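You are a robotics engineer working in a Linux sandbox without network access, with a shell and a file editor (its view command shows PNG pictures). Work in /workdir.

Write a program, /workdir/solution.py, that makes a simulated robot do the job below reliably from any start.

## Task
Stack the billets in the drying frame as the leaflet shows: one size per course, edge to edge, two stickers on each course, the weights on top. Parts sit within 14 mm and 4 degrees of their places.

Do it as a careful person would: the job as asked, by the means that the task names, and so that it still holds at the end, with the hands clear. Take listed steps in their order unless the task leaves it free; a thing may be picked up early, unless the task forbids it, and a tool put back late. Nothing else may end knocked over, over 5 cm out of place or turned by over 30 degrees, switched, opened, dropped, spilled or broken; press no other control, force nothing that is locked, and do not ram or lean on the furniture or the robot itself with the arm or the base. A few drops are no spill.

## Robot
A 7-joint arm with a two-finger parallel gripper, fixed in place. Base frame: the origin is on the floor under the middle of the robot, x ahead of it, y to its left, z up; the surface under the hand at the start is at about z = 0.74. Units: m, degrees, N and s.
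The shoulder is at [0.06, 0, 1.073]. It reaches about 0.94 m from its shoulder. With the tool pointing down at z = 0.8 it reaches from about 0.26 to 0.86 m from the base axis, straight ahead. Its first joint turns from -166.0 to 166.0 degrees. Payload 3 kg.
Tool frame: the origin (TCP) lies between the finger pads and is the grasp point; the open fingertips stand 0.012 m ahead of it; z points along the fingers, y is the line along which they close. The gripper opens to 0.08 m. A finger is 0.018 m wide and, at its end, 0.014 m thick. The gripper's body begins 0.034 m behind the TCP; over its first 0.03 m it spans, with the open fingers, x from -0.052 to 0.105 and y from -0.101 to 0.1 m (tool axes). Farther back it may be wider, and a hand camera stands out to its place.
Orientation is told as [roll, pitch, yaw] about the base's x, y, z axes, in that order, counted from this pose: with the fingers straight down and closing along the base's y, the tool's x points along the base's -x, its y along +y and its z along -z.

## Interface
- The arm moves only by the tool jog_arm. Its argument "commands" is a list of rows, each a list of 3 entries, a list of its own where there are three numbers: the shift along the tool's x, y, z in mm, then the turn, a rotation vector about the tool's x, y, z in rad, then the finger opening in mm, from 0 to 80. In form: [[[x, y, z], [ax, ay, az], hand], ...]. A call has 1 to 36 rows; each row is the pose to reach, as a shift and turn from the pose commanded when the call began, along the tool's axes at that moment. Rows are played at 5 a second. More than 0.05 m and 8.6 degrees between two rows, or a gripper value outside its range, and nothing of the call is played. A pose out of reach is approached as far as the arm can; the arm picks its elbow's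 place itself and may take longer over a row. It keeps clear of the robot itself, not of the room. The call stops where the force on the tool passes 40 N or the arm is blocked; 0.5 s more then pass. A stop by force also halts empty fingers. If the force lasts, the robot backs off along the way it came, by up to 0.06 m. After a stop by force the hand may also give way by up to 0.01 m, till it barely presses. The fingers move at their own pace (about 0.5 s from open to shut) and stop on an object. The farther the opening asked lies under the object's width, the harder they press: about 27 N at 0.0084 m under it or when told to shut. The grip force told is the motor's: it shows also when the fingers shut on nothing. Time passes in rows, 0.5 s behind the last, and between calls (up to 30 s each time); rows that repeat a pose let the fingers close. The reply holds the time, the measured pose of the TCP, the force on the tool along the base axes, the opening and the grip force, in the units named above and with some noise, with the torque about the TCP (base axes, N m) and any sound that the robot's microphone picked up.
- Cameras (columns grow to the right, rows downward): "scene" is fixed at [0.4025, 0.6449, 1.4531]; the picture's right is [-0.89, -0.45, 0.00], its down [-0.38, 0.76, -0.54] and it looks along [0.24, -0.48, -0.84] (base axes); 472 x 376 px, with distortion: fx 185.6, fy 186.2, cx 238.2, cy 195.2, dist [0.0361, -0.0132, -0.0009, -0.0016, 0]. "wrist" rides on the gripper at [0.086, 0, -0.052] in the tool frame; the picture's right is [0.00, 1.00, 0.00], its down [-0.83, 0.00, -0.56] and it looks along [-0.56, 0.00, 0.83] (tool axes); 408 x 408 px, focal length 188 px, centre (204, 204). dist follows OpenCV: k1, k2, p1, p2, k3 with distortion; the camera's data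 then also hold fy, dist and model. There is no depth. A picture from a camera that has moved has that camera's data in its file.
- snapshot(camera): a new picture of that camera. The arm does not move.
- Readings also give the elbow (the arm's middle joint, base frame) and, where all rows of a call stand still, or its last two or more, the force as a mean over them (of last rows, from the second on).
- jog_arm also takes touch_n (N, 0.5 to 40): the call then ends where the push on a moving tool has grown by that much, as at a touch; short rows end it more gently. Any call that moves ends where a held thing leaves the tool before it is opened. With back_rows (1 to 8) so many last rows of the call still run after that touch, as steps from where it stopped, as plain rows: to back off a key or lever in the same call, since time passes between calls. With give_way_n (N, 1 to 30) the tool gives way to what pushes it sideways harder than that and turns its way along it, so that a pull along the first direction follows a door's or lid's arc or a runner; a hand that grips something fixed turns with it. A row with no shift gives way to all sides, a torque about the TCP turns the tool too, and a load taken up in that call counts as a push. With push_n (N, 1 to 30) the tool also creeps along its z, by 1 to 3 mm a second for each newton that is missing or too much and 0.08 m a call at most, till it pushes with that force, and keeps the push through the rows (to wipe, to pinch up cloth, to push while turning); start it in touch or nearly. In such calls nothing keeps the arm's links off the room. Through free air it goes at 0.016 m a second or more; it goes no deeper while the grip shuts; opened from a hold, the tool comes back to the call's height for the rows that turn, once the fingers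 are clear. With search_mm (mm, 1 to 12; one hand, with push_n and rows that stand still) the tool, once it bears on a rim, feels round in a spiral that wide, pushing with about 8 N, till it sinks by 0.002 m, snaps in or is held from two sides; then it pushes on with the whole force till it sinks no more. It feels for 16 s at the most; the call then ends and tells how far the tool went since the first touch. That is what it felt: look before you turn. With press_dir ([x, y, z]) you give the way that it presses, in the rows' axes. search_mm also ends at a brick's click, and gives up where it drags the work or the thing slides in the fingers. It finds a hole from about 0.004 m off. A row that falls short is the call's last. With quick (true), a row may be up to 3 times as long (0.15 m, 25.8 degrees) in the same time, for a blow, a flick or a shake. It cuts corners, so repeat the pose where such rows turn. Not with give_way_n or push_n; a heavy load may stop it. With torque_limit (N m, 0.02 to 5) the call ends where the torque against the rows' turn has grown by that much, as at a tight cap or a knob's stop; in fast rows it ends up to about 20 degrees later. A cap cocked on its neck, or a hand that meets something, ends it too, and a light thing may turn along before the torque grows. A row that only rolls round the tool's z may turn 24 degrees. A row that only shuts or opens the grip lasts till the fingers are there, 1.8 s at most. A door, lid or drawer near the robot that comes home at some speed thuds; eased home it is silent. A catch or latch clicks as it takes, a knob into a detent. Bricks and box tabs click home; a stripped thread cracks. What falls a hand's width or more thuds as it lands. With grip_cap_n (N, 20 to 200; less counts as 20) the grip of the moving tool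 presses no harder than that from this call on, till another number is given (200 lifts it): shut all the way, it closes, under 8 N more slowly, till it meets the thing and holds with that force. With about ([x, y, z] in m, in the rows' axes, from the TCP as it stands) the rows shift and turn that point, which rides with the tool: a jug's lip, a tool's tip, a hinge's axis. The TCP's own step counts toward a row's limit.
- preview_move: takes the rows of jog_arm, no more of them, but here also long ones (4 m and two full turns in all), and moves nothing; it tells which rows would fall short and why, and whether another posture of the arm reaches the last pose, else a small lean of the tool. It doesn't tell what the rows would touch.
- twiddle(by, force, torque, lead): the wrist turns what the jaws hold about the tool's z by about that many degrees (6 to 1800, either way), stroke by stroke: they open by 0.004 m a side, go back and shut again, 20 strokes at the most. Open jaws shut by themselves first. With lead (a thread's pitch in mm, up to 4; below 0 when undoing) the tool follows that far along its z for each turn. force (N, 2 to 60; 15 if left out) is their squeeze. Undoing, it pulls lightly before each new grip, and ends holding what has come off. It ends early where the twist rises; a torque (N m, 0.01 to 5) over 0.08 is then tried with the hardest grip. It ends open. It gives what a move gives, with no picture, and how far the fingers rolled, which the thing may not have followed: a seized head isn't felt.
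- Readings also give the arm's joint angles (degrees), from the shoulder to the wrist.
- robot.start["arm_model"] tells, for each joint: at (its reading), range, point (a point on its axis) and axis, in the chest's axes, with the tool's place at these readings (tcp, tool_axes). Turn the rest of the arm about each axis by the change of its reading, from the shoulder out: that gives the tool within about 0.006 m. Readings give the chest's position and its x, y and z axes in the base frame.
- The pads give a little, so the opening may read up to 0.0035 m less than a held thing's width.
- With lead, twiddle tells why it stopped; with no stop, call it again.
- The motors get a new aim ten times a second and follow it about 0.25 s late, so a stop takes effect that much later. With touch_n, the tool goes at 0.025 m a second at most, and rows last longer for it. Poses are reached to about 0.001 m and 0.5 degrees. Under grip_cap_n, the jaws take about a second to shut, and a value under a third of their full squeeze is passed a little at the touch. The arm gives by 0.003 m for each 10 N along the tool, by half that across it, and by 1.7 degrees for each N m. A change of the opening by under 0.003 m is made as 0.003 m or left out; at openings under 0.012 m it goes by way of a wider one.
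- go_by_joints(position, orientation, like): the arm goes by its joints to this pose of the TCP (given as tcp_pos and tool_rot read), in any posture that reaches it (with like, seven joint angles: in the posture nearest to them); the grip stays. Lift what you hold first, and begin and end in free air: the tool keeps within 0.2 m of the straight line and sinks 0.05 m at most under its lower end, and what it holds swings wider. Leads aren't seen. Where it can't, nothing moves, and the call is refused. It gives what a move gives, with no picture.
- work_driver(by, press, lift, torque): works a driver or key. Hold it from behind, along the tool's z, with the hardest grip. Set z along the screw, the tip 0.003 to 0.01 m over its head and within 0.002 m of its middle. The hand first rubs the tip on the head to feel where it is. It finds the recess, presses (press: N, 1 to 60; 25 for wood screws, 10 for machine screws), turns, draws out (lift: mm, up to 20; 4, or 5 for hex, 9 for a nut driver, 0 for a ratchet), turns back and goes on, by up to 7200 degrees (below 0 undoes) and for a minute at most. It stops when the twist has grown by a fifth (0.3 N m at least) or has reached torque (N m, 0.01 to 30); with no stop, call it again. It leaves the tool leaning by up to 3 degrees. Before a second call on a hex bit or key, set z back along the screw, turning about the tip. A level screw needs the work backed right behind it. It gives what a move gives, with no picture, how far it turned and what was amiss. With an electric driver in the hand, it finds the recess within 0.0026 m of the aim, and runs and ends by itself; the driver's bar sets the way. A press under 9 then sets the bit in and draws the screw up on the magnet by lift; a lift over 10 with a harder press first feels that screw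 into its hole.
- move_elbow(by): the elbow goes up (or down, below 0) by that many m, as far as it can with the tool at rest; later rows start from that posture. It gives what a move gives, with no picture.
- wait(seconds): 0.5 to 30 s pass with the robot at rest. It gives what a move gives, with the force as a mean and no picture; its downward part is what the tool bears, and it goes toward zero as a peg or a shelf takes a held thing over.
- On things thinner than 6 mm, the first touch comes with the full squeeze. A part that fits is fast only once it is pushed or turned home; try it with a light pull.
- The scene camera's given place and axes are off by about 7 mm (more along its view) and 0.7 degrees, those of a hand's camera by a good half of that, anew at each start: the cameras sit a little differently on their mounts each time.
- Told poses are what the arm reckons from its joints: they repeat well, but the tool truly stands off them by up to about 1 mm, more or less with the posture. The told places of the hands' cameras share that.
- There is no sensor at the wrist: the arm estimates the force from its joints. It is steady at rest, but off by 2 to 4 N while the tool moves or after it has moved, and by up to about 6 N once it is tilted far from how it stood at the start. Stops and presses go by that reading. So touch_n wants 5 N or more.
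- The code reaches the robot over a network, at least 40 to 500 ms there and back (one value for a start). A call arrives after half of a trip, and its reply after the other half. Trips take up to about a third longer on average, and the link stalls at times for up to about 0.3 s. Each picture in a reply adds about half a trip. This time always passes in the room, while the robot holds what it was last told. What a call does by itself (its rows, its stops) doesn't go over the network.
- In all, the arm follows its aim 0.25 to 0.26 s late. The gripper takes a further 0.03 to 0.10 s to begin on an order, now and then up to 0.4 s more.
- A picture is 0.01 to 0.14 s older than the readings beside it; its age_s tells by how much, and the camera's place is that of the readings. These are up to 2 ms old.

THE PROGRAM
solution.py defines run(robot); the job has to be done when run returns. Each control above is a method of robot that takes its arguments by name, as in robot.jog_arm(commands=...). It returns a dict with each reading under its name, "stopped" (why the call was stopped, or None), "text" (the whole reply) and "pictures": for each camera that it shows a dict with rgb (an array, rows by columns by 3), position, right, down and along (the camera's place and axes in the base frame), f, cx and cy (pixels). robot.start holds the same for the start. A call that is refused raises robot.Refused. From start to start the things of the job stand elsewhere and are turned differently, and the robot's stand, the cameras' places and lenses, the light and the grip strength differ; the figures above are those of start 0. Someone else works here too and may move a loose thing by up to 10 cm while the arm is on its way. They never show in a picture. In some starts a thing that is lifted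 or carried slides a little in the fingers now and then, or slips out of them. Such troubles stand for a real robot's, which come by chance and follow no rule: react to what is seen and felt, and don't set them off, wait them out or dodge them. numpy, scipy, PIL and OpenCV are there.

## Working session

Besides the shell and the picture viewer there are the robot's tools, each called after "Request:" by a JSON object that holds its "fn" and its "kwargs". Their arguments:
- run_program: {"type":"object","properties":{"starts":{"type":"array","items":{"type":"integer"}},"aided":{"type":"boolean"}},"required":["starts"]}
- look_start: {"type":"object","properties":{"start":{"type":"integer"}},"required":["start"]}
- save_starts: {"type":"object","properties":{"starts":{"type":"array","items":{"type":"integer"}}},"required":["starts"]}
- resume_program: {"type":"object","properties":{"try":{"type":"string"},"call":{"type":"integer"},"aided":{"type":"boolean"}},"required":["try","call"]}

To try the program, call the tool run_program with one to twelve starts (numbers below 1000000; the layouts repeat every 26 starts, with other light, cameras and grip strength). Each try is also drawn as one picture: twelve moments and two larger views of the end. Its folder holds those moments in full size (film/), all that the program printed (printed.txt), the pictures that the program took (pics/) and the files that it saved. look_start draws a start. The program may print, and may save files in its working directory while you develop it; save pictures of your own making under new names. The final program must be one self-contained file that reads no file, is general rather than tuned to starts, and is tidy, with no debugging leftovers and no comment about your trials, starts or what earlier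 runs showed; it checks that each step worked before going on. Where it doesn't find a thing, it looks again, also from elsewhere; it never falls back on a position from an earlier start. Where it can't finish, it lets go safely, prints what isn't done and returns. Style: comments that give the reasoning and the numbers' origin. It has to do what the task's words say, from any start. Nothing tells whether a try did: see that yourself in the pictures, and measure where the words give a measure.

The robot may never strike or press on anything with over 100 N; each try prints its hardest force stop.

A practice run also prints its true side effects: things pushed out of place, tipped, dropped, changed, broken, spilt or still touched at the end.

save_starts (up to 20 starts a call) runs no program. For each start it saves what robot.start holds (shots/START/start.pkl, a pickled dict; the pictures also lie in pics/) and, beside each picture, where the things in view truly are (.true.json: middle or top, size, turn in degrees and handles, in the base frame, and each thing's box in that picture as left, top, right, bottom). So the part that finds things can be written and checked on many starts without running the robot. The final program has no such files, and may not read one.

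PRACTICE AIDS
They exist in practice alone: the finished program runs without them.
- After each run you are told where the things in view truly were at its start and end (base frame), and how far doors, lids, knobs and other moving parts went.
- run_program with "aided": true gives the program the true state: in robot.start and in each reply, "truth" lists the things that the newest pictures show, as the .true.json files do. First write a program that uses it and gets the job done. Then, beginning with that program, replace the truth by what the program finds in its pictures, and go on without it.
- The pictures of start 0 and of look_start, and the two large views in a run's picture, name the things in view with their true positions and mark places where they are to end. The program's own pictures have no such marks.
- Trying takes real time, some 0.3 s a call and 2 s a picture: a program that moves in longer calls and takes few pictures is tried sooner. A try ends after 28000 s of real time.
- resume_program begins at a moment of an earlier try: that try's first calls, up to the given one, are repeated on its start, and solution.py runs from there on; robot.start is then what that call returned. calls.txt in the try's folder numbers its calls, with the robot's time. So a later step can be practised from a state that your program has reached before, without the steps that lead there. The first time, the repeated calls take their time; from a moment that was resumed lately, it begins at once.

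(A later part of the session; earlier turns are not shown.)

View /workdir/runs/041_start13/film.png

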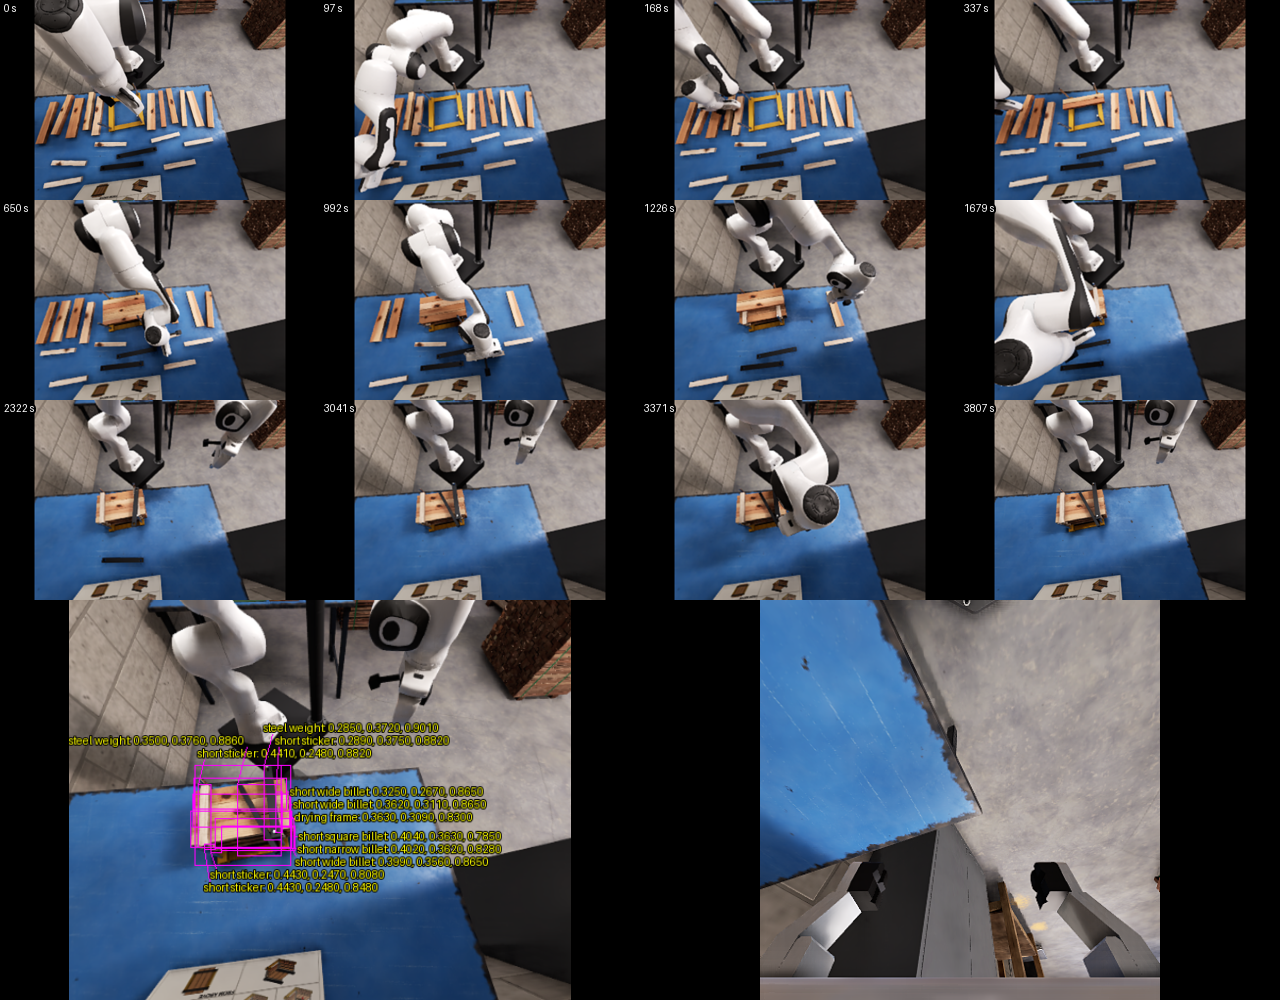

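```bash
cd /workdir && cat src/c_vision.py src/d_find.py
```

```text
# ----------------------------------------------------------------------------------- vision

# The wrist camera's nominal place and axes (right, down, along) in the tool frame.
CAMERA_AT = np.array([0.086, 0.0, -0.0515])
CAMERA_AXES = np.array([[0, -0.8269, -0.5623], [1, 0, 0], [0, -0.5623, 0.8269]])

BLUE = -24  # the bench's tint is -35 to -50, that of all else over -15

# Maps of the bench: 2 mm cells, rows along the base's y and columns along its x.
CELL = 0.002
MAP_ORIGIN = np.array([-0.5, -1.2])
MAP_SHAPE = (1200, 900)


def to_cells(points):
    return (np.asarray(points)[..., :2] - MAP_ORIGIN) / CELL


def from_cells(cells):
    return np.asarray(cells) * CELL + MAP_ORIGIN


def fill(image, points, value=1):
    """Fills the convex hull of the points, which are given to a fraction of a pixel."""
    hull = cv2.convexHull(np.round(np.clip(points, -30000, 30000) * 8).astype(np.int32))
    cv2.fillConvexPoly(image, hull, value, shift=3)


def footprints(boxes):
    image = np.zeros(MAP_SHAPE, np.uint8)
    for box in boxes:
        fill(image, to_cells(box.corners()))
    return image > 0


def sample(image, pixels, outside):
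    grid = pixels.reshape(len(pixels), -1, 2).astype(np.float32)
    values = cv2.remap(image, grid, None, cv2.INTER_LINEAR, borderValue=outside)
    return values.reshape(pixels.shape[:-1])


class View:
    """One wrist picture. `mount` corrects the camera's told place and axes, in its own axes."""

    def __init__(self, picture, opening, mount):
        red, green, blue = picture["rgb"].astype(np.float32).transpose(2, 0, 1)
        # Everything on the bench is warmer than its blue top. The difference gives the sharpest
        # edges; the ratio is the same in shade and in light.
        self.warmth = red - blue
        self.tint = cv2.GaussianBlur(100 * (red - blue) / (red + blue + 40), (0, 0), 0.5)
        self.yellow = 100 * (2 * green - red - blue) / (red + green + blue + 60)
        # Red against the bench's own blue: about 1 on wood and 0.2 on steel.
        self.light = np.minimum(red / np.percentile(blue[self.tint <= np.percentile(self.tint, 15)], 50), 1)
        # On wood or on the frame, a weight shows by being dark and of no colour.
        self.dark = -np.maximum(red, blue) - abs(red - blue)
        self.steel = ((self.light < 0.55) & (self.tint > BLUE) & (self.tint < 8)).astype(np.float32)
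        self.colours = [red, green, blue]
        self.focal = picture["f"]
        self.middle = np.array([picture["cx"], picture["cy"]]) - 0.5
        self.told_eye = np.array(picture["position"])
        told = np.column_stack([picture["right"], picture["down"], picture["along"]])
        self.told_axes = Rotation.from_matrix(told).as_matrix()
        axes = self.told_axes @ CAMERA_AXES.T
        self.tool = Box(self.told_eye - axes @ CAMERA_AT, axes, (0, 0, 0))
        self.opening = opening
        self.set_mount(mount)

    def set_mount(self, mount):
        self.eye = self.told_eye + self.told_axes @ mount[:3]
        self.axes = self.told_axes @ Rotation.from_rotvec(mount[3:]).as_matrix()

    def project(self, points):
        local = (points - self.eye) @ self.axes
        return local[..., :2] / np.maximum(local[..., 2:], 1e-3) * self.focal + self.middle

    def hidden(self, boxes=()):
        """Pixels that the hand or one of the boxes covers."""
        half = self.opening / 2
        hand = [self.tool.inside(0, 0, -0.043, size=(0.066, 0.2, 0.022))]
        for side in (-1, 1):
            hand.append(self.tool.inside(0, side * (half + 0.007), 0, size=(0.03, 0.026, 0.036)))
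            hand.append(self.tool.inside(0, side * (half + 0.018), -0.022, size=(0.03, 0.03, 0.036)))
        image = np.zeros(self.tint.shape, np.uint8)
        for box in [*hand, *boxes]:
            # A box that reaches behind the camera is cut off 10 mm before it.
            corners = box.corners()
            depth = (corners - self.eye) @ self.axes[:, 2:] - 0.01
            if depth.max() > 0:
                a, b = np.nonzero((depth > 0) & (depth.T <= 0))
                cuts = (corners[b] * depth[a] - corners[a] * depth[b]) / (depth[a] - depth[b])
                fill(image, self.project(np.vstack([corners[depth[:, 0] > 0], cuts])))
        return image

    def from_above(self, image, height):
        """The image laid on the map at this height; NaN where it is seen too flatly or not at all."""
        lens = np.array([[self.focal, 0, self.middle[0]], [0, self.focal, self.middle[1]], [0, 0, 1]])
        plane = np.column_stack([(CELL, 0, 0), (0, CELL, 0), (*MAP_ORIGIN, height) - self.eye])
        laid = cv2.warpPerspective(image, lens @ self.axes.T @ plane, MAP_SHAPE[::-1],
                                   flags=cv2.INTER_LINEAR | cv2.WARP_INVERSE_MAP, borderValue=np.nan)
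        near = np.zeros(MAP_SHAPE, np.uint8)
        radius = int(1.5 * (self.eye[2] - height) / CELL)
        cv2.circle(near, tuple(int(v) for v in to_cells(self.eye)), radius, 1, -1)
        laid[near == 0] = np.nan
        return laid


def maps(views, feature, boxes=(), heights=(0.004, 0.011)):
    """A feature as each view sees it at these heights over the bench, but for what the boxes hide."""
    for view in views:
        image = np.where(view.hidden(boxes), np.nan, getattr(view, feature)).astype(np.float32)
        for height in heights:
            yield view.from_above(image, TABLE + height)


def carve(*arguments, **options):
    """The least value that any view sees at each cell of the map.

    A part hides the blue behind it in some views only, so the least tint leaves its footprint.
    Two heights within the thinnest part trim both its near and its far side.
    """
    return functools.reduce(np.fmin, maps(*arguments, **options))


def blend(*arguments, **options):
    """The mean over the views at each cell of the map: it evens out glare and the arm's shadow."""
    total = count = 0
    for laid in maps(*arguments, **options):
        total, count = total + np.nan_to_num(laid), count + np.isfinite(laid)
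    return (total / np.maximum(count, 1)).astype(np.float32)


def outline(box, eye):
    """Points 8 mm apart on the edges that bound the box as the eye sees it, with their axes.

    The points are given in half sizes of the box.
    """
    seen = box.local(eye) / (box.size / 2)
    points, along = [], []
    for k in range(3):
        i, j = (k + 1) % 3, (k + 2) % 3
        steps = np.linspace(-1, 1, 2 * max(int(box.size[k] / 0.008), 2) + 1)[1::2]
        for a, b in itertools.product((-1, 1), repeat=2):
            if (a * seen[i] > 1) != (b * seen[j] > 1):
                edge = np.empty((len(steps), 3))
                edge[:, i], edge[:, j], edge[:, k] = a, b, steps
                points.append(edge)
                along += [k] * len(steps)
    return np.vstack(points), np.array(along)


def find_edges(view, box, others, reach, feature="warmth"):
    """Seeks the step down in a feature within `reach` pixels of the box's outline.

    Returns, for each outline point in plain view: its place on the box, the pixel of the step,
    the outward normal and whether there is a step at all.
    """
    local, along = outline(box, view.eye)
    points = box.at(local)
    pixels = view.project(points)
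    tangent = view.project(points + 1e-3 * box.axes.T[along]) - pixels
    tangent /= np.linalg.norm(tangent, axis=1, keepdims=True) + 1e-9
    normal = tangent[:, ::-1] * (1, -1)
    inward = view.project(box.at(local * np.eye(3)[along]))
    normal *= np.sign(((pixels - inward) * normal).sum(1))[:, None]

    def across(steps):
        return pixels[:, None] + np.asarray(steps)[:, None] * normal[:, None]

    steps = np.arange(-reach - 1, reach + 1.01, 0.5)
    profile = np.mean([sample(getattr(view, feature), across(steps) + k * tangent[:, None], np.nan)
                       for k in (-1.5, 0, 1.5)], axis=0)
    covered = sample(view.hidden(others).astype(np.float32), across([-2, 0, 2, 3.5]), 1).max(1)
    plain = (covered < 0.1) & np.isfinite(profile).all(1) & ((points - view.eye) @ view.axes[:, 2] > 0.02)
    drop = np.nan_to_num(profile[:, :-4] - profile[:, 4:])
    best = np.clip(drop.argmax(1), 1, drop.shape[1] - 2)
    before, peak, after = (drop[np.arange(len(best)), best + d] for d in (-1, 0, 1))
    offset = steps[best + 2] + 0.25 * (before - after) / np.minimum(before - 2 * peak + after, -1e-6)
    offset += 0.4  # the shade at a thing's foot puts the step this far inside its true outline
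    # 5 grey levels stand out of the grain; scratches and shadows dim the blue by less than a fifth.
    blue = -np.nan_to_num(profile[np.arange(len(best)), best + 4])
    found = (peak > np.maximum(5, 0.2 * blue)) & (peak >= before) & (peak >= after)
    return local[plain], (pixels + offset[:, None] * normal)[plain], normal[plain], found[plain]


def fit_edges(views, build, start, others, reaches, feature="warmth"):
    """Adjusts the numbers from which `build` makes boxes till their outlines lie on the edges.

    Returns the numbers and, for each outline point in plain view, its miss in pixels and whether
    it lies on an end.
    """
    numbers = np.array(start, float)
    for reach in reaches:
        boxes = build(numbers)
        edges = [(view, i, *find_edges(view, box, boxes[:i] + boxes[i + 1:] + others, reach, feature))
                 for view in views for i, box in enumerate(boxes)]
        found = np.concatenate([edge[5] for edge in edges])
        ends = np.concatenate([abs(edge[2][:, 0]) == 1 for edge in edges])
        if found.sum() < 12:
            return numbers, np.full(len(found), np.inf), ends

        def misses(trial):
            boxes = build(trial)
            return np.concatenate([
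                ((view.project(boxes[i].at(local)) - pixels) * normal).sum(1)
                for view, i, local, pixels, normal, _ in edges])

        # The weak pull towards the start holds what the edges in view leave open.
        numbers = least_squares(lambda trial: np.r_[misses(trial)[found], 20 * (trial - start)], numbers,
                                loss="cauchy", f_scale=max(reach / 5, 1.2), x_scale=1e-3, max_nfev=15).x
    return numbers, np.where(found, abs(misses(numbers)), np.inf), ends


def hit_share(misses, within=2):
    return np.sum(misses < within) / max(len(misses), 1)


LEAST_PATCH = 300  # cells; a quarter of a sticker


def opened(mask, width):
    """The mask without what is narrower than so many cells."""
    return cv2.morphologyEx(mask.astype(np.uint8), cv2.MORPH_OPEN, np.ones((width, width)))


def largest_patch(mask, join):
    """Map points of the largest patch in the mask; gaps up to `join` wide do not part it."""
    width = int(join / CELL) + 1
    mask = opened(mask, 3)
    count, labels = cv2.connectedComponents(cv2.dilate(mask, np.ones((width, width))))
    if count < 2:
        return np.zeros((0, 2))
    largest = np.bincount(labels[mask > 0]).argmax()
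    return from_cells(np.argwhere((labels == largest) & (mask > 0))[:, ::-1])


def enclose(points):
    """The smallest flat rectangle round the points."""
    (x, y), size, angle = cv2.minAreaRect(points.astype(np.float32))
    return flat(x, y, np.radians(angle), size)


def find_bench(tint):
    """The bench top as a flat box whose x points away from the robot, or None."""
    blue = largest_patch(tint < BLUE, join=0)
    if len(blue) * CELL ** 2 < 0.15:
        return None
    seen = enclose(blue)
    ahead = min(seen.yaw + np.arange(4) * np.pi / 2, key=lambda yaw: -seen.centre @ turn("z", yaw)[:, 0])
    axes = turn("z", ahead)
    local = blue @ axes[:2, :2]
    rim = 0.005  # the blue is worn off at least this far all round
    (front, right), left = local.min(0) - rim, local[:, 1].max() + rim
    x, y, _ = axes @ (front + BENCH[0] / 2, (left + right) / 2, 0)
    return flat(x, y, ahead, (BENCH[0], left - right))


def find_frame(views, bench):
    """The frame to about a centimetre and a quarter turn, or None."""
    on_bench = footprints([bench])
    yellow = blend(views, "yellow", heights=[0.015])
    # The frame, and nothing else, is yellow over 2 % of the bench. Its edge lies at half that level.
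    plain, full = np.percentile(yellow[on_bench], (50, 99.3))
    cells = largest_patch(on_bench & (yellow > (plain + full) / 2), join=0.03)
    if len(cells) < 100:
        return None
    seen = enclose(cells)
    return flat(*seen.centre[:2], seen.yaw) if np.all(abs(seen.size[:2] - 0.24) < 0.04) else None


def calibrate(views, rough):
    """Fits the frame's pose and the camera's mount together. Returns both and the share of hits.

    The frame is nearly square, so both quarter turns are tried: only one puts the high bearers
    where the pictures show them.
    """
    def build(numbers):
        for view in views:
            view.set_mount(numbers[3:])
        return frame_pieces(flat(*numbers[:3]))

    fits = []
    for yaw in (rough.yaw, rough.yaw + np.pi / 2):
        numbers = np.r_[rough.centre[:2], yaw, np.zeros(6)]
        for reaches in ((12, 8), (5, 3, 2.5)):
            posts = [post.grown(0.003) for post in frame_posts(flat(*numbers[:3]))]
            numbers, misses, _ = fit_edges(views, build, numbers, posts, reaches)
        fits.append((flat(*numbers[:3]), numbers[3:], hit_share(misses, 1)))
    return max(fits, key=lambda fit: fit[2])


def refit_frame(views, frame, others):
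    """The frame moved to where the pictures show it, and the misses of its outline."""
    posts = [post.grown(0.003) for post in frame_posts(frame)]
    numbers, misses, _ = fit_edges(views, lambda n: frame_pieces(flat(*n)), (*frame.centre[:2], frame.yaw),
                                   others + posts, (8, 4, 2.5))
    return flat(*numbers), misses


def leaflet_box(x, y, yaw):
    """The board whose lower edge has its middle at x, y."""
    axes = turn("z", yaw) @ turn("y", LEAFLET_LEAN - np.pi / 2)
    return Box((x, y, TABLE) + axes[:, 0] * LEAFLET[0] / 2, axes, (*LEAFLET, 0.004))


def find_leaflet(views, bench, tint):
    """The leaflet's board, or None. Its foot is the nearest broad band on the bench with no blue."""
    cells = np.argwhere(footprints([bench.inside(0.18, 0, 0, size=(0.36, 1.0, 0))]))[:, ::-1]
    depth = (from_cells(cells) - bench.centre[:2]) @ bench.axes[:2, 0]
    gain = np.full(MAP_SHAPE, -1, np.float32)
    gain[cells[:, 1], cells[:, 0]] = np.where(tint[cells[:, 1], cells[:, 0]] > BLUE, 1 - 2 * depth, -1)
    _, band = max((best_cover(gain, cells, bench.yaw + swing, (0.08, LEAFLET[1], 0))
                   for swing in np.radians(np.arange(-20, 21))), key=lambda cover: cover[0])
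    foot = band.point(-0.04, 0, 0)
    near = [view for view in views if np.linalg.norm((view.eye - foot)[:2]) < 0.5]
    numbers, *_ = fit_edges(near, lambda n: [leaflet_box(*n)], (*foot[:2], band.yaw), [], (6, 3))
    # A part beside the foot can draw the band sideways, so the side edges are sought along it.
    board = leaflet_box(*numbers)
    aside = max((step * board.axes[:, 1] for step in np.arange(-0.1, 0.1, 0.005)),
                key=lambda by: sum(find_edges(view, board.shifted(by), [], 3)[3].sum() for view in near))
    numbers, misses, _ = fit_edges(near, lambda n: [leaflet_box(*n)], numbers + (*aside[:2], 0), [], (5, 3))
    return leaflet_box(*numbers) if hit_share(misses, 1.5) > 0.5 else None


def patches(mask):
    contours = cv2.findContours(mask, cv2.RETR_EXTERNAL, cv2.CHAIN_APPROX_NONE)[0]
    return [contour for contour in contours if cv2.contourArea(contour) > LEAST_PATCH]


def directions(contour):
    """The directions in which a part may lie in this patch: along its long sides or its whole."""
    corners = cv2.approxPolyDP(contour, 3, True)[:, 0]
    yaws = [np.arctan2(*side[::-1]) for side in corners - np.roll(corners, 1, 0) if np.hypot(*side) > 25]
    return yaws + [enclose(from_cells(contour[:, 0])).yaw + k * np.pi / 2 for k in (0, 1)]


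def propose_parts(tint, light, ground, wanted):
    """Rough boxes of the wanted kinds that cover the patches on the open ground which are not blue."""
    ground = ground & np.isfinite(tint)
    over = np.nan_to_num(tint - np.median(tint[ground & (tint < BLUE)]))
    # Shaded gaps between parts read up to 15 over the plain blue, the black weights 20 or more. Steel
    # is also dark (0.6 at most, with its sheen) over a patch larger than any knot in the wood.
    steel = np.zeros(MAP_SHAPE, np.uint8)
    if "weight" in wanted:
        cv2.drawContours(steel, patches(opened(ground & (over > 17) & (light < 0.78), 5)), -1, 1, -1)
    steel = cv2.dilate(steel, np.ones((3, 3)))  # blurred with blue, black reads as blue, so steel looks too narrow
    # The edge of wood lies halfway between it and the blue beside it.
    level = np.maximum(cv2.blur(cv2.dilate(over, np.ones((9, 9))), (3, 3)), 22)
    wood = opened(ground & (over > 0.55 * level) & (steel == 0), 4)
    boxes = []
    for dark, contour in [(dark, contour) for dark, mask in ((True, steel), (False, wood)) for contour in patches(mask)]:
        # A box gains by this patch and loses by blue; hidden ground and other patches hardly count.
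        gain = np.where(ground, np.clip(3 * (over / level - 0.5), -1, -0.1), -0.1).astype(np.float32)
        cv2.drawContours(gain, [contour], 0, 1, -1)
        kinds = [kind for kind in wanted if (kind == "weight") == dark]
        while kinds:
            gain[footprints([box.grown(0.004) for box in boxes]) & (gain > 0)] = -0.1
            score, box = max((best_cover(gain, contour[:, 0], yaw, SIZES[kind], kind)
                              for yaw in directions(contour) for kind in kinds), key=lambda cover: cover[0])
            if score < LEAST_PATCH:
                break
            boxes.append(box)
    return boxes


def propose_on_side(tint, ground):
    """Rough boxes for a weight on its side. It leaves only a ridge in the tint, 10 mm wide and 15 high."""
    ridge = cv2.morphologyEx(np.nan_to_num(tint), cv2.MORPH_TOPHAT, np.ones((13, 13))) * ground
    length, width, height = SIZES["weight"]
    return [max((best_cover(ridge, contour[:, 0], yaw, (length, height, width), "weight")
                 for yaw in directions(contour)), key=lambda cover: cover[0])[1]
            for contour in patches(opened(ridge > 9, 3))]


def best_cover(gain, cells, yaw, size, kind=None):
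    """The box of this size and direction, near these cells, that holds the most gain."""
    axes = turn("z", yaw)[:2, :2]
    span = [int(round(length / CELL)) for length in size[:2]]
    corner = (cells @ axes).min(0) - span
    shape = (cells @ axes).max(0) + span - corner
    turned = cv2.warpAffine(gain, np.c_[axes, axes @ corner], tuple(int(n) for n in shape),
                            flags=cv2.INTER_LINEAR | cv2.WARP_INVERSE_MAP)
    _, score, _, place = cv2.minMaxLoc(cv2.boxFilter(turned, -1, span, normalize=False))
    return score, Box.lying(*from_cells(axes @ (corner + place)), yaw, size, kind)


def nearest_views(views, box, count=6):
    return sorted(views, key=lambda view: np.linalg.norm(view.project(box.centre) - (204, 150))
                  + 300 * np.linalg.norm(view.eye - box.centre))[:count]


def refit(views, part, others, reaches=(5, 2.5)):
    """The part moved in its plane to where the pictures show it, and the share of hits.

    A part that lies off along its length still shows its sides, so the ends in view have to show
    too. A weight's hole, 20 mm from its end, can pass for that end, hence the further tries.
    """
    def build(numbers):
        return [Box((*numbers[:2], part.centre[2]), turn("z", numbers[2]) @ part.axes, part.size, part.kind)]

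    others, feature = (reaching(part.top, others), "dark") if part.propped else (others, "warmth")
    fits = []
    for along in (0, 0.018, -0.018):
        numbers, misses, ends = fit_edges(views, build, (*part.point(along, 0, 0)[:2], 0), others, reaches, feature)
        end_hits = hit_share(misses[ends]) if ends.sum() > 2 else 0.5
        fits.append((build(numbers)[0], hit_share(misses) if end_hits > 0.4 else 0))
        if end_hits > 0.8 and fits[-1][1] > fits[0][1] - 0.05:
            return fits[-1]
    return fits[0]


def classify(views, rough, others):
    """The part that a rough box stands for, by its measured size. It may lie on its side."""
    numbers, *_ = fit_edges(views, lambda n: [Box.lying(*n[:3], n[3:])],
                           (*rough.centre[:2], rough.yaw, *rough.size), others, (6, 4, 2.5))
    # Widths are measured to 1 mm, heights to 2 mm and lengths, with an end hidden, to 10 mm. A part
    # seldom lies on its side, so that reading has to be better by 2.5 of these steps.
    poses = [(kind, size) for kind, (length, width, height) in SIZES.items()
             if (kind == "weight") == (rough.kind == "weight")
             for size in ((length, width, height), (length, height, width))]
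    kind, size = min(poses, key=lambda pose: np.linalg.norm((numbers[3:] - pose[1]) / (0.01, 0.001, 0.002))
                     + 2.5 * (pose[1][2] > pose[1][1]))
    return Box.lying(*numbers[:3], size, kind)


def find_parts(views, ground, fixed, rims, wanted):
    """The parts that lie flat on the open ground; `wanted` counts how many of each kind there are."""
    tint = carve(views, "tint", fixed)
    # A shaded side is as dark as steel, so lightness is read at the lowest and at the highest tops.
    light = np.maximum(*(blend(views, "light", fixed, [height]) for height in (0.015, 0.028)))
    parts = []
    # A later round looks at what is left over, for the kinds that are still missing.
    for rounds_left in (3, 2, 1, 0):
        missing = wanted - Counter(part.kind for part in parts)
        if not missing:
            break
        rest = ground & ~footprints([part.grown(0.005) for part in parts])
        rough = propose_parts(tint, light, rest, missing) if rounds_left else propose_on_side(tint, rest)
        fits = []
        for box in rough:
            near, others = nearest_views(views, box), fixed + parts + [other for other in rough if other is not box]
            fits.append(refit(near, classify(near, box, others), others + rims, (3, 2.5)))
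        # Where a weight's outline cuts into something else, it does not lie flat.
        for part, hits in sorted(fits, key=lambda fit: (fit[0].kind == "weight", -fit[1])):
            lies_flat = part.kind != "weight" or gap([part], parts + fixed) > -0.006
            if hits > 0.7 and missing[part.kind] > 0 and lies_flat:
                parts.append(part)
                missing[part.kind] -= 1
    return parts


def find_propped(views, solids, beyond):
    """A weight that has fallen on the solids, at any height up to the post tops; or None.

    The other weight and what lies beyond the bench are as dark, so they are left out.
    """
    size, rough = SIZES["weight"], []
    known = [solid.grown(0.002) for solid in solids if solid.kind == "weight"]
    for height in np.arange(0.02, POST[2] + 0.015, 0.012):
        steel = blend(views, "steel", reaching(TABLE + height, solids) + known + beyond, [height])
        for contour in patches(opened(steel > 0.5, 4)):
            score, box = max((best_cover(steel - 0.3, contour[:, 0], yaw, size) for yaw in directions(contour)),
                             key=lambda cover: cover[0])
            rough.append((score, box.shifted((height - size[2]) * UP)))

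    def build(numbers):
        return [Box(numbers[:3], turn("z", numbers[3]) @ turn("y", numbers[4]), size, "weight")]

    fits = []
    for (_, box), slope in itertools.product(sorted(rough, key=lambda cover: -cover[0])[:4], (0, 0.2, -0.2)):
        near = nearest_views(views, box)
        numbers, *_ = fit_edges(near, build, (*box.centre, box.yaw, slope), reaching(box.top + 0.01, solids),
                                (12, 8, 5, 3), "dark")
        fits.append(refit(near, *build(numbers), solids, (3, 2.5)))
        note(" fit", 0, fits[-1][0].centre * 1e3, np.degrees(numbers[3:]), fits[-1][1])  # DEV
    weight, hits = max(fits, key=lambda fit: fit[1], default=(None, 0))
    return weight if hits > 0.6 else None


def first_step(view, pixels):
    """The index of the first marked change of colour along a line of pixels, or None.

    What lies behind a held part may give stronger edges than the part, but only farther on.
    """
    colours = np.array([sample(image, pixels, np.nan) for image in view.colours])
    change = np.nan_to_num(np.linalg.norm(colours[..., 4:] - colours[..., :-4], axis=0)).mean(0)
    # A true step stands 25 times over the grain or more.
    marked = np.flatnonzero(change > max(8 * np.percentile(change, 25), 0.25 * change.max()))
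    return marked[0] + change[marked[0]:][:6].argmax() + 2 if len(marked) else None


def measure_held(view, weight):
    """How far a held weight has tilted in the fingers, and how far it lies off along its length.

    The fingers fix its sides. How far apart these look gives its depth and tilt, and the hole
    under the camera then gives its place along its length, to 3 mm.
    """
    def build(sink, tilt, aside, swing):
        axes = weight.axes @ turn("y", tilt) @ turn("z", swing)
        return Box(weight.point(0, aside, -sink), axes, weight.size, weight.kind)

    def top_lines(box, xs, ys):
        """Pixels of a grid on the box's top, with x counted towards the camera."""
        x, y = np.broadcast_arrays(xs * np.sign(weight.local(view.eye)[0]), ys)
        return view.project(box.at(np.stack([x, y, np.full(x.shape, box.size[2] / 2)], -1) / (box.size / 2)))

    outward, beside = np.arange(0.002, 0.02, 0.00025), np.array([[-0.001], [0], [0.001]])
    rim = [(x, side, first_step(view, top_lines(weight, x + beside, side * outward)))
           for x in np.linspace(0.036, 0.092, 25) for side in (-1, 1)]
    xs, sides, ys = np.array([(x, side, side * outward[k]) for x, side, k in rim if k]).reshape(-1, 3).T
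    edges = top_lines(weight, xs, ys)[:, 0]
    numbers = least_squares(lambda trial: top_lines(build(*trial), xs, sides * weight.size[1] / 2)[:, 0] - edges,
                            np.zeros(4), loss="cauchy", x_scale=1e-3).x
    along = np.arange(0.082, 0.12, 0.0002)
    k = first_step(view, top_lines(build(*numbers), along, beside))
    hole = along[k] if k else np.inf
    note(" held", numbers[[0, 2]] * 1e3, np.degrees(numbers[[1, 3]]), hole * 1e3, len(xs))  # DEV
    return abs(numbers[1]), abs(hole - (POST_Y - HOLE / 2))


def measure_course(view, course, others):
    """The billets of the top course as they lie, by the course's outline, and the share of hits."""
    def build(numbers):
        return [Box((x, y, billet.centre[2]), turn("z", yaw), billet.size, billet.kind)
                for billet, (x, y, yaw) in zip(course, numbers.reshape(-1, 3))]

    start = np.ravel([(*billet.centre[:2], billet.yaw) for billet in course])
    # A wide search finds an end that stands far out, but may catch on other edges: it has to fit better.
    close, wide = (fit_edges([view], build, start, others, (reach, 5, 3)) for reach in (10, 28))
    numbers, misses, _ = wide if hit_share(wide[1]) > hit_share(close[1]) + 0.02 else close
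    return build(numbers), hit_share(misses)
```

```bash
cd /workdir && cat src/f_bench.py src/g_plan.py
```

```text
# -------------------------------------------------------------------------- looking round


def found(thing, name):
    if thing is None:
        raise Trouble(f"{name} was not found")
    return thing


class Workplace:
    """What is known of the bench, and the moves that look at it."""

    def __init__(self, robot):
        self.robot = robot
        self.arm = Arm(robot)
        self.mount = np.zeros(6)
        self.bench = self.leaflet = self.frame = None
        self.loose = []
        self.stack = []
        self.surveys = 0

    def room(self):
        """The leaflet, and the walls that stand 0.06 behind the bench and 0.08 from its ends."""
        if not self.bench:
            return []
        walls = [self.bench.inside(BENCH[0] / 2 + 0.06 + 0.05, 0, 0.4, size=(0.1, 2, 1))]
        walls += [self.bench.inside(0, side * (self.bench.size[1] / 2 + 0.075 + 0.05), 0.4, size=(2, 0.1, 1))
                  for side in (-1, 1)]
        return walls + ([self.leaflet] if self.leaflet else [])

    def fixtures(self):
        return self.room() + frame_posts(self.frame) + frame_pieces(self.frame)

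    def screens(self):
        """The fixtures and the stack, which hide the bench in pictures. The posts blur 3 mm wider."""
        posts = [post.grown(0.003) for post in frame_posts(self.frame)]
        return posts + frame_pieces(self.frame) + self.stack + [self.leaflet]

    def rims(self):
        """The worn rim of the bench and the floor beyond it: no blue shows there."""
        depth, width = self.bench.size[:2] / 2 - 0.025
        return [self.bench.inside(-depth - 0.1, 0, 0, size=(0.2, 2, 0)),
                *[self.bench.inside(0, side * (width + 0.1), 0, size=(1, 0.2, 0)) for side in (-1, 1)]]

    def all_but(self, parts):
        """All that can be mistaken for these parts' outline, or hide it."""
        return [box for box in self.loose + self.screens() + self.rims() if box not in parts]

    def holds(self, part):
        """Whether the part lies wholly on the bench."""
        return np.all(abs(self.bench.local(part.corners())[:, :2]) < self.bench.size[:2] / 2)

    def route(self, goal):
        """Up, over and down to the goal; the way bends towards the robot where the room is tight."""
        def clear(pose):
            held = self.arm.carried(pose)
            return (pose.reachable() and gap(pose.body() + held, self.room()) > 0.02
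                    and gap(held, [COLUMN]) > 0.02)

        start = self.arm.pose
        height = max(CRUISE, min(start.centre[2], goal.centre[2]))
        over = [pose.at_height(max(height, pose.centre[2])) for pose in (start, goal)]
        if not all(map(clear, spaced(over)[2:-2])):
            over[1:1] = [Pose.from_polar(0.45, *pose.polar()[1:]) for pose in over]
        return spaced([start, *over, goal])

    def travel(self, goal):
        arm = self.arm
        try:
            arm.follow(self.route(goal))
        except FellShort:
            if not arm.wound():
                raise
        if arm.wound():
            arm.unwind()
            arm.follow(self.route(goal))
        arm.raise_elbow()

    def look(self):
        return View(self.robot.snapshot(camera="wrist")["pictures"]["wrist"], self.arm.finger_gap, self.mount)

    def look_from(self, poses):
        """Pictures from those of the poses that the arm can safely take."""
        views = []
        for pose in poses:
            if pose.reachable() and gap(pose.body() + pose.fingers(OPEN), self.room()) > 0.03:
                self.travel(pose)
                views.append(self.look())
        return views

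    def sweep(self, phase):
        """Pictures along an arc close round the robot, to both sides till the bench ends."""
        views = []
        for bearings in (np.arange(0, 111, 22), np.arange(-22, -111, -22)):  # beyond, the arm meets its stand
            for bearing in np.radians(bearings + 10 * phase * np.sign(bearings)):
                views += self.look_from([Pose.from_polar(0.42 + 0.05 * phase, bearing, 1.01, 0, 0.35, 0)])
                if np.mean(views[-1].tint[:200] < BLUE) < 0.12:
                    break
        return views

    def look_round_frame(self, frame):
        bearing = Pose(frame.centre, 0).polar()[1]
        return self.look_from([Pose((*frame.centre[:2], 1.0), bearing + np.radians(twist))
                               for twist in (-90, 0, 90, 175)])

    def ring(self, radius, pitch, step, phase):
        """Poses on an arc about the robot, as far as it lies over the bench, starting at the nearer end."""
        poses = [Pose.from_polar(radius, bearing, 1.015, 0, pitch, 0)
                 for bearing in np.arange(-2.4, 2.4, step) + phase * step]
        poses = [pose for pose in poses if np.all(abs(self.bench.local(pose.centre)[:2]) < self.bench.size[:2] / 2 + 0.04)]
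        here = self.arm.pose.polar()[1]
        return poses if abs(poses[0].polar()[1] - here) < abs(poses[-1].polar()[1] - here) else poses[::-1]

    def ground(self):
        """The map's cells where a loose part can be told from the bench."""
        behind_leaflet = flat(*self.leaflet.point(0.03, 0, 0)[:2], self.leaflet.yaw, (0.18, 0.5))
        covered = [behind_leaflet, *self.stack, *[piece.grown(0.005) for piece in frame_pieces(self.frame)]]
        return footprints([self.bench.grown((-0.02, -0.02, 0))]) & ~footprints(covered)

    def survey_frame(self, views):
        """Measures the frame from four sides; while it is bare, the camera's mount too. Returns those views."""
        if self.stack:
            close = self.look_round_frame(self.frame)
            frame, misses = refit_frame(close, self.frame, self.stack + self.loose + self.rims())
            note(" frame", self.frame.local(frame.centre)[:2] * 1e3, np.degrees(frame.yaw - self.frame.yaw), len(misses), hit_share(misses))  # DEV
            # Half hidden by the stack it is measured to 1 mm only, so a lesser shift is not believed.
            if hit_share(misses) > 0.7 and moved(self.frame, frame) > 0.002:
                self.stack = [part.along_with(self.frame, frame) for part in self.stack]
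                self.frame = frame
            return close
        rough = found(find_frame(views, self.bench), "the frame")
        close = self.look_round_frame(rough)
        near = [view for view in views if np.linalg.norm((view.eye - rough.centre)[:2]) < 0.33]
        frame, mount, hits = calibrate(close + near, rough)
        note(" frame", hits)  # DEV
        if hits < 0.7:  # a good fit has 0.9
            raise Trouble("the frame's outline is not plain")
        self.frame, self.mount = frame.facing(self.bench.yaw - np.pi / 2), mount
        return close

    def seek_propped(self, views):
        """A weight that has slipped from the fingers may lie on other things, or have slid down its posts."""
        weight = find_propped(views, self.screens() + self.loose, self.rims() + self.room())
        place = places(self.frame)[len(self.stack)]
        if weight and place.kind == "weight" and np.linalg.norm(weight.centre - place.centre) < 0.005:
            self.stack.append(place)
        elif weight:
            self.loose.append(weight)

    def survey(self):
        """Maps the bench, each time from other places. It looks once more where parts are missing."""
        phase = 0.38 * self.surveys % 1
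        self.surveys += 1
        if self.leaflet:
            views = self.look_from(self.ring(0.42, 0.35, 0.38, phase))
        else:
            views = self.sweep(phase)
            self.bench = found(find_bench(carve(views, "tint")), "the bench")
        views += self.survey_frame(views)
        wanted = Counter(part.kind for part in places(self.frame)[len(self.stack):])
        before = self.loose  # DEV
        for radius, pitch, offset in ((0.63, 0.2, 0), (0.55, 0, 0.5)):
            views += self.look_from(self.ring(radius, pitch, 0.25, phase + offset))
            for view in views:
                view.set_mount(self.mount)
            if not self.leaflet:
                tint = carve(views, "tint")
                self.bench = found(find_bench(tint), "the bench")
                self.leaflet = found(find_leaflet(views, self.bench, tint), "the leaflet")
            self.loose = find_parts(views, self.ground(), self.screens(), self.rims(), wanted)
            missing = wanted - Counter(part.kind for part in self.loose)
            note("survey", dict(missing), [(p.kind, p.centre[:2] * 1e3, p.size[2] * 1e3) for p in self.loose if before and min([np.linalg.norm(p.centre - q.centre) for q in before] + [1]) > 0.006])  # DEV
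            if not missing:
                break
        for _ in range(missing["weight"]):
            self.seek_propped(views)
        if before or missing: keep("resurvey", views, before, self.stack)  # DEV


# --------------------------------------------------------------------------------- planning

RISE = 0.25 * UP  # the hand comes straight down to a part and leaves straight up
STILL = np.zeros(3)
SLACK = 0.003  # least room between an open finger and the part
SHOWING = np.radians(22)  # leaning this far, the camera sees the hole of a held weight
PITCHES = [0, SHOWING, *np.radians([7, 14, 30, 38, -7, -14])]  # at -21 degrees the camera meets the part
PRESS_PITCHES = np.radians([12, -12, 0, 25, -17, -28, 38])  # and at -35 the bench


class Move(NamedTuple):
    """The hand, so far open, meets the part at `pose` and drags, carries or stacks it to `goal`."""
    action: str
    part: Box
    pose: Pose
    opening: float
    goal: Box = None

    @property
    def shift(self):
        """The hand's way along the bench."""
        return self.goal.centre - self.part.centre if self.action == "drag" else STILL

    def room(self, boxes):
        """For each box, the room beyond the safe margin as the hand comes down, shifts and goes up."""
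        legs = [(self.pose, RISE)]
        if self.shift.any():
            legs += [(self.pose, self.shift), (self.pose.shifted(self.shift), RISE)]
        return np.min([np.minimum(gaps(pose.fingers(self.opening), boxes, way) - 0.0015,
                                  gaps(pose.body(), boxes, way) - 0.005) for pose, way in legs], axis=0)

    def possible(self, fixed):
        ends = (self.pose, self.pose.at_height(CRUISE), self.pose.shifted(self.shift))
        return all(pose.reachable() for pose in ends) and self.room(fixed).min() > 0

    def for_part(self, part):
        """The same move for a part that lies elsewhere."""
        return self._replace(part=part, pose=self.pose.along_with(self.part, part))

    def put(self, goal, fixed):
        """This grip as it sets the part down at the goal, either way round; or None."""
        puts = [self.for_part(goal.facing(goal.yaw + half)) for half in (0, np.pi)]
        puts.sort(key=lambda put: abs(put.pose.polar()[3] - np.pi / 4))
        return next((put for put in puts if put.possible(fixed)), None)


def grip_depth(part):
    """The tips go down beside a part as far as they are thin, and stay 2 mm off its bed.

    The height of a propped part is known to 2 mm only.
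    """
    return min(part.size[2] - (0.004 if part.propped else 0.002), 0.017)


def level_with(part, spot, heading, pitch):
    """The pose over a spot that has the tips at their depth beside the part."""
    tips = part.top - grip_depth(part)
    x, y, _ = spot + direction(heading) * 0.006 * np.sin(pitch)
    return Pose((x, y, tips + TIP * np.cos(pitch) + 0.0095 * abs(np.sin(pitch))), heading, pitch)


def grips(part, fixed, pitches=PITCHES, offsets=(0, -0.5, 0.5, -1, 1)):
    """Ways to grip a part across its width and lift it, the plainest first."""
    if not part.propped and gap([part.grown(-0.003)], fixed, RISE) < 0:
        return
    level = part.facing(part.yaw)
    # Off its middle a part turns in the pads at about 0.15 N m; the full offsets load them by 0.08.
    offsets = np.multiply(offsets, {"weight": 0.012, "sticker": 0.07}.get(part.kind, 0.055))
    for offset, pitch in sorted(itertools.product(offsets, pitches), key=lambda o: 12 * abs(o[0]) + abs(o[1])):
        for heading in (part.yaw, part.yaw + np.pi):
            pose = level_with(part, part.centre + direction(heading) * offset, heading, pitch)
            move = Move("carry", level, pose, part.size[1] + 2 * SLACK).for_part(part)
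            if move.possible(fixed):
                yield move


def pushes(part, shift, fixed):
    """Ways to shove a part with the back of a finger, which starts 6 mm from the middle of a side or end."""
    way = unit(shift)
    behind = abs(way @ part.axes) @ part.size / 2 + 0.006 + FINGER
    # Shut fingers are stiffer. Beside a post, only an open or leaning hand keeps the camera clear.
    for (pitch, offset), opening, side in itertools.product([(0, 0), (14, 0.008), (0, -0.02)], (0, OPEN), (1, -1)):
        heading = np.arctan2(way[1], way[0]) + side * np.pi / 2
        spot = part.centre - way * (behind + opening / 2) + direction(heading) * offset
        move = Move("drag", part, level_with(part, spot, heading, np.radians(pitch)), opening,
                    part.shifted(shift + 0.006 * way))
        if move.possible(fixed):
            yield move


def drags(part, shift, fixed):
    """Ways to shift a part with the fingertips pressed on its top: the pads grip better than the bench.

    Two open tips along the part keep it from turning. Lengthwise, shut tips near an end do as well.
    """
    across = unit(shift) @ part.axes[:, 1]
    # Pressed behind its middle line a part slides; pressed at its leading edge it rolls over.
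    lead = part.size[1] / 2 - 0.003 if part.on_side else -0.003
    touches = [(OPEN, offset, swing) for offset in (0, -0.03, 0.03) for swing in (90, -90)]
    if abs(across) < 0.1:
        end = np.sign(shift @ part.axes[:, 0]) * (part.size[0] / 2 - 0.025)
        touches += itertools.product([0], (end, -end), range(0, 360, 45))
    for pitch, (opening, offset, swing) in itertools.product(PRESS_PITCHES, touches):
        hand = Pose((0, 0, 0), part.yaw + np.radians(swing), pitch)
        spot = part.point(offset, lead * across, part.size[2] / 2)  # for the tips' lowest edge
        move = Move("drag", part, hand.shifted(spot - hand.point(-0.009 * np.sign(pitch), 0, TIP)), opening,
                    part.shifted(shift))
        if move.possible(fixed):
            yield move


def first(count, items):
    return list(itertools.islice(items, count))


class Planner:
    """Chooses the next move. Parts are moved aside or early only where the job calls for it."""

    def __init__(self, place, tried=()):
        self.place = place
        self.tried = tried
        self.places = places(place.frame)
        self.now = self.fixed(len(place.stack))
        self.at_end = self.fixed(len(self.places))

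    def fixed(self, count):
        """All that stays where it is, with so many parts stacked. A course shifts as it is laid."""
        return self.place.fixtures() + [box.grown((0.004, 0.012, 0)) if box.kind in BILLETS else box
                                        for box in self.places[:count]]

    def next_move(self, landing, tried):
        """Rescues what the next part of the stack would hem in, else fetches that part.

        A move that has been tried may well fail again, so it is made only where no other serves.
        """
        loose = sorted(self.place.loose, key=lambda part: np.linalg.norm(part.centre - SHOULDER))
        after = self.fixed(len(self.place.stack) + 1)
        hemmed = [part for part in loose if not any(grips(part, self.at_end))]
        fallen = [part for part in loose if part.on_side or part.propped]
        urgent = fallen + [part for part in hemmed
                           if self.hardship(part, after) > min(self.hardship(part, self.now), 2)]
        wanted = sorted((part for part in loose if part.kind == landing.kind and part not in fallen),
                        key=lambda part: (part not in urgent, part not in hemmed))
        planners = (Planner(self.place, tried), self)
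        for part, planner in itertools.product(urgent, planners):
            move = (planner.fetch([part], landing) if part in wanted[:1] else
                    part.on_side and planner.roll(part) or planner.put_aside(part))
            if move:
                return move
        return next(filter(None, (planner.fetch(wanted, landing) for planner in planners)), None)

    def hardship(self, part, fixed):
        """0 if the part is easy to get, more for a longer drag first. Only wood drags easily."""
        for level, longest in enumerate((0 if part.kind == "weight" else 0.06, 0.11, 0.2)):
            if any(self.ways(part, fixed, longest)):
                return level
        return 3

    def shifts(self, part, fixed, longest):
        """Straight ways along which the part itself can slide, the shortest first.

        The first 12 mm go unchecked, for a part may have been knocked that far under the leaflet.
        """
        for length in np.arange(0.03, longest, 0.025):
            for angle in np.radians([90, -90, 0, 180, 45, -45, 135, -135]):
                way = direction(part.yaw + angle)
                end = part.shifted(length * way)
                if self.place.holds(end) and gap([end.grown(-0.003)], fixed, (0.012 - length) * way) > 0:
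                    yield length * way

    def untried(self, moves):
        return (move for move in moves if not any(map(move.pose.is_like, self.tried)))

    def ways(self, part, fixed, longest=0.2):
        """Lists of moves that end with a grip on the part, whatever other loose parts are in the way."""
        for grip in self.untried(grips(part, fixed)):
            yield [grip]
        for shift in self.shifts(part, fixed, longest):
            # A drag falls up to 12 mm short, and the grip has to work from there too.
            then = [grip for grip in grips(part.shifted(shift), fixed, PITCHES[:3], [0])
                    if grip.for_part(grip.part.shifted(-0.012 * unit(shift))).possible(fixed)]
            for drag in first(2 if then else 0, self.untried(drags(part, shift, fixed))):
                yield from ([drag, grip] for grip in then)

    def detours(self, part, deeper=True):
        """Ways that take two drags, or failing that, three."""
        starts = []
        for shift in self.shifts(part, self.now, 0.2):
            for drag in first(1, self.untried(drags(part, shift, self.now))):
                starts.append(drag)
                yield from ([drag, *way] for way in first(3, self.ways(drag.goal, self.now, 0.11)))
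        for drag in starts[-2:] if deeper else ():
            yield from ([drag, *way] for way in self.detours(drag.goal, deeper=False))

    def roll(self, part):
        """A drag that lays a part flat from its side, if there is room for it to fall and skid."""
        others = self.now + [other for other in self.place.loose if other is not part]
        shifts = [side * (part.size[2] + 0.005) * part.axes[:, 1] for side in (1, -1)]
        return next((drag for shift in shifts
                     if self.place.holds(part.shifted(2 * shift)) and gap([part.grown(-0.003)], others, 1.5 * shift) > 0
                     for drag in self.untried(drags(part, shift, others))), None)

    def blockers(self, way, parts=None):
        """The loose parts, or those given, that are in this way or lie on its part."""
        own = way[0].part
        others = [part for part in parts or self.place.loose if part is not own]
        room = way[-1].room(others)
        for drag in way[:-1]:
            room = np.min([room - 0.004, drag.room(others), gaps([drag.part.grown(-0.003)], others, drag.shift),
                           gaps([drag.goal], others) - 0.003], axis=0)
        return [part for part, left in zip(others, room)
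                if left < 0 or part.propped and part.top > own.top and gap([own], [part], RISE) < 0]

    def stacks(self, grip, landing):
        """Whether this grip also serves to set the part down on the stack."""
        # Each degree of lean brings 0.7 mm more of a held weight into view.
        shows = abs(grip.part.local(grip.pose.centre)[0]) < 0.004 + 0.04 * (grip.pose.pitch - SHOWING)
        return (shows or grip.part.kind != "weight") and grip.put(landing, self.place.fixtures())

    def fetch(self, parts, landing):
        """The first move towards stacking one of the parts: at once, after a drag, or with a new grip."""
        for longest, part in itertools.product((0, 0.11), parts):
            for way in self.ways(part, self.now, longest):
                if self.stacks(way[-1], landing) and not self.blockers(way):
                    return way[0] if len(way) > 1 else way[0]._replace(action="stack", goal=landing)
        return next(filter(None, map(self.put_aside, parts)), None)

    def put_aside(self, part, waiting=()):
        """The first move towards bringing the part to a good spot, clear of the ways that wait for it."""
        blocked, spots = {}, self.free_spots(part, waiting)
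        others = [other for other in self.place.loose if other is not part]
        for way in self.ways(part, self.now) if any(self.ways(part, self.now)) else first(9, self.detours(part)):
            blockers = self.blockers(way)
            if blockers:
                blocked.setdefault(tuple(blockers), way)
            elif len(way) > 1 and (spots or self.is_good(way[0].goal, others, waiting)):
                return way[0]
            elif len(way) == 1:
                for spot in spots:
                    if way[0].put(spot, self.now + others):
                        return way[0]._replace(goal=spot)
        for blockers in sorted(blocked, key=len)[:3 if len(waiting) < 2 else 0]:
            if not any(way[0].part in blockers for way in waiting):
                for blocker in blockers:
                    move = self.put_aside(blocker, [*waiting, blocked[blockers]])
                    if move:
                        return move
        return None

    def is_good(self, spot, others, waiting):
        """Whether a part could be stacked from this spot at any time, and would block no waiting way."""
        return (not any(self.blockers(way, [spot]) for way in waiting) and
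                any(grips(spot, self.at_end + others, [0] if spot.kind in BILLETS else [SHOWING], [0])))

    def free_spots(self, part, waiting):
        """The best few good spots for the part."""
        place = self.place
        others = [other for other in place.loose if other is not part]
        taken = footprints([*others, *[move.part for way in waiting for move in way], place.leaflet, *frame_pieces(place.frame), *self.places])
        free = cv2.distanceTransform((footprints([place.bench]) & ~taken).astype(np.uint8), cv2.DIST_L2, 5) * CELL
        radius, bearing, yaw = (grid.ravel() for grid in np.meshgrid(
            np.arange(0.3, 0.78, 0.02), np.arange(-1.8, 1.8, 0.012), place.bench.yaw + np.arange(12) * np.pi / 12))
        middles = SHOULDER[:2] + radius[:, None] * np.c_[np.cos(bearing), np.sin(bearing)]
        # The room round 11 points of the part's middle line.
        lines = np.linspace(-1, 1, 11)[:, None, None] * (part.size[0] - part.size[1]) / 2 * np.c_[np.cos(yaw), np.sin(yaw)]
        columns, rows = np.clip(to_cells(middles + lines).astype(int), 0, np.array(MAP_SHAPE[::-1]) - 1).T
        room = free[rows, columns] - part.size[1] / 2
        # A finger needs 21 mm beside the middle. Up to 35 mm all round is better, and so is a spot
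        # within easy reach and away from the frame.
        from_frame = np.linalg.norm(middles - place.frame.centre[:2], axis=1)
        order = np.argsort(abs(radius - 0.45) - 20 * np.minimum(room.min(1), 0.035) - 4 * np.minimum(from_frame, 0.3))
        order = order[(room[order, 5] > 0.021) & (room[order].min(1) > 0.008)]
        spots = (Box.lying(*middles[k], yaw[k], part.size, part.kind) for k in order[::len(order) // 200 + 1])
        return first(12, (spot for spot in spots if self.is_good(spot, others, waiting)))
```

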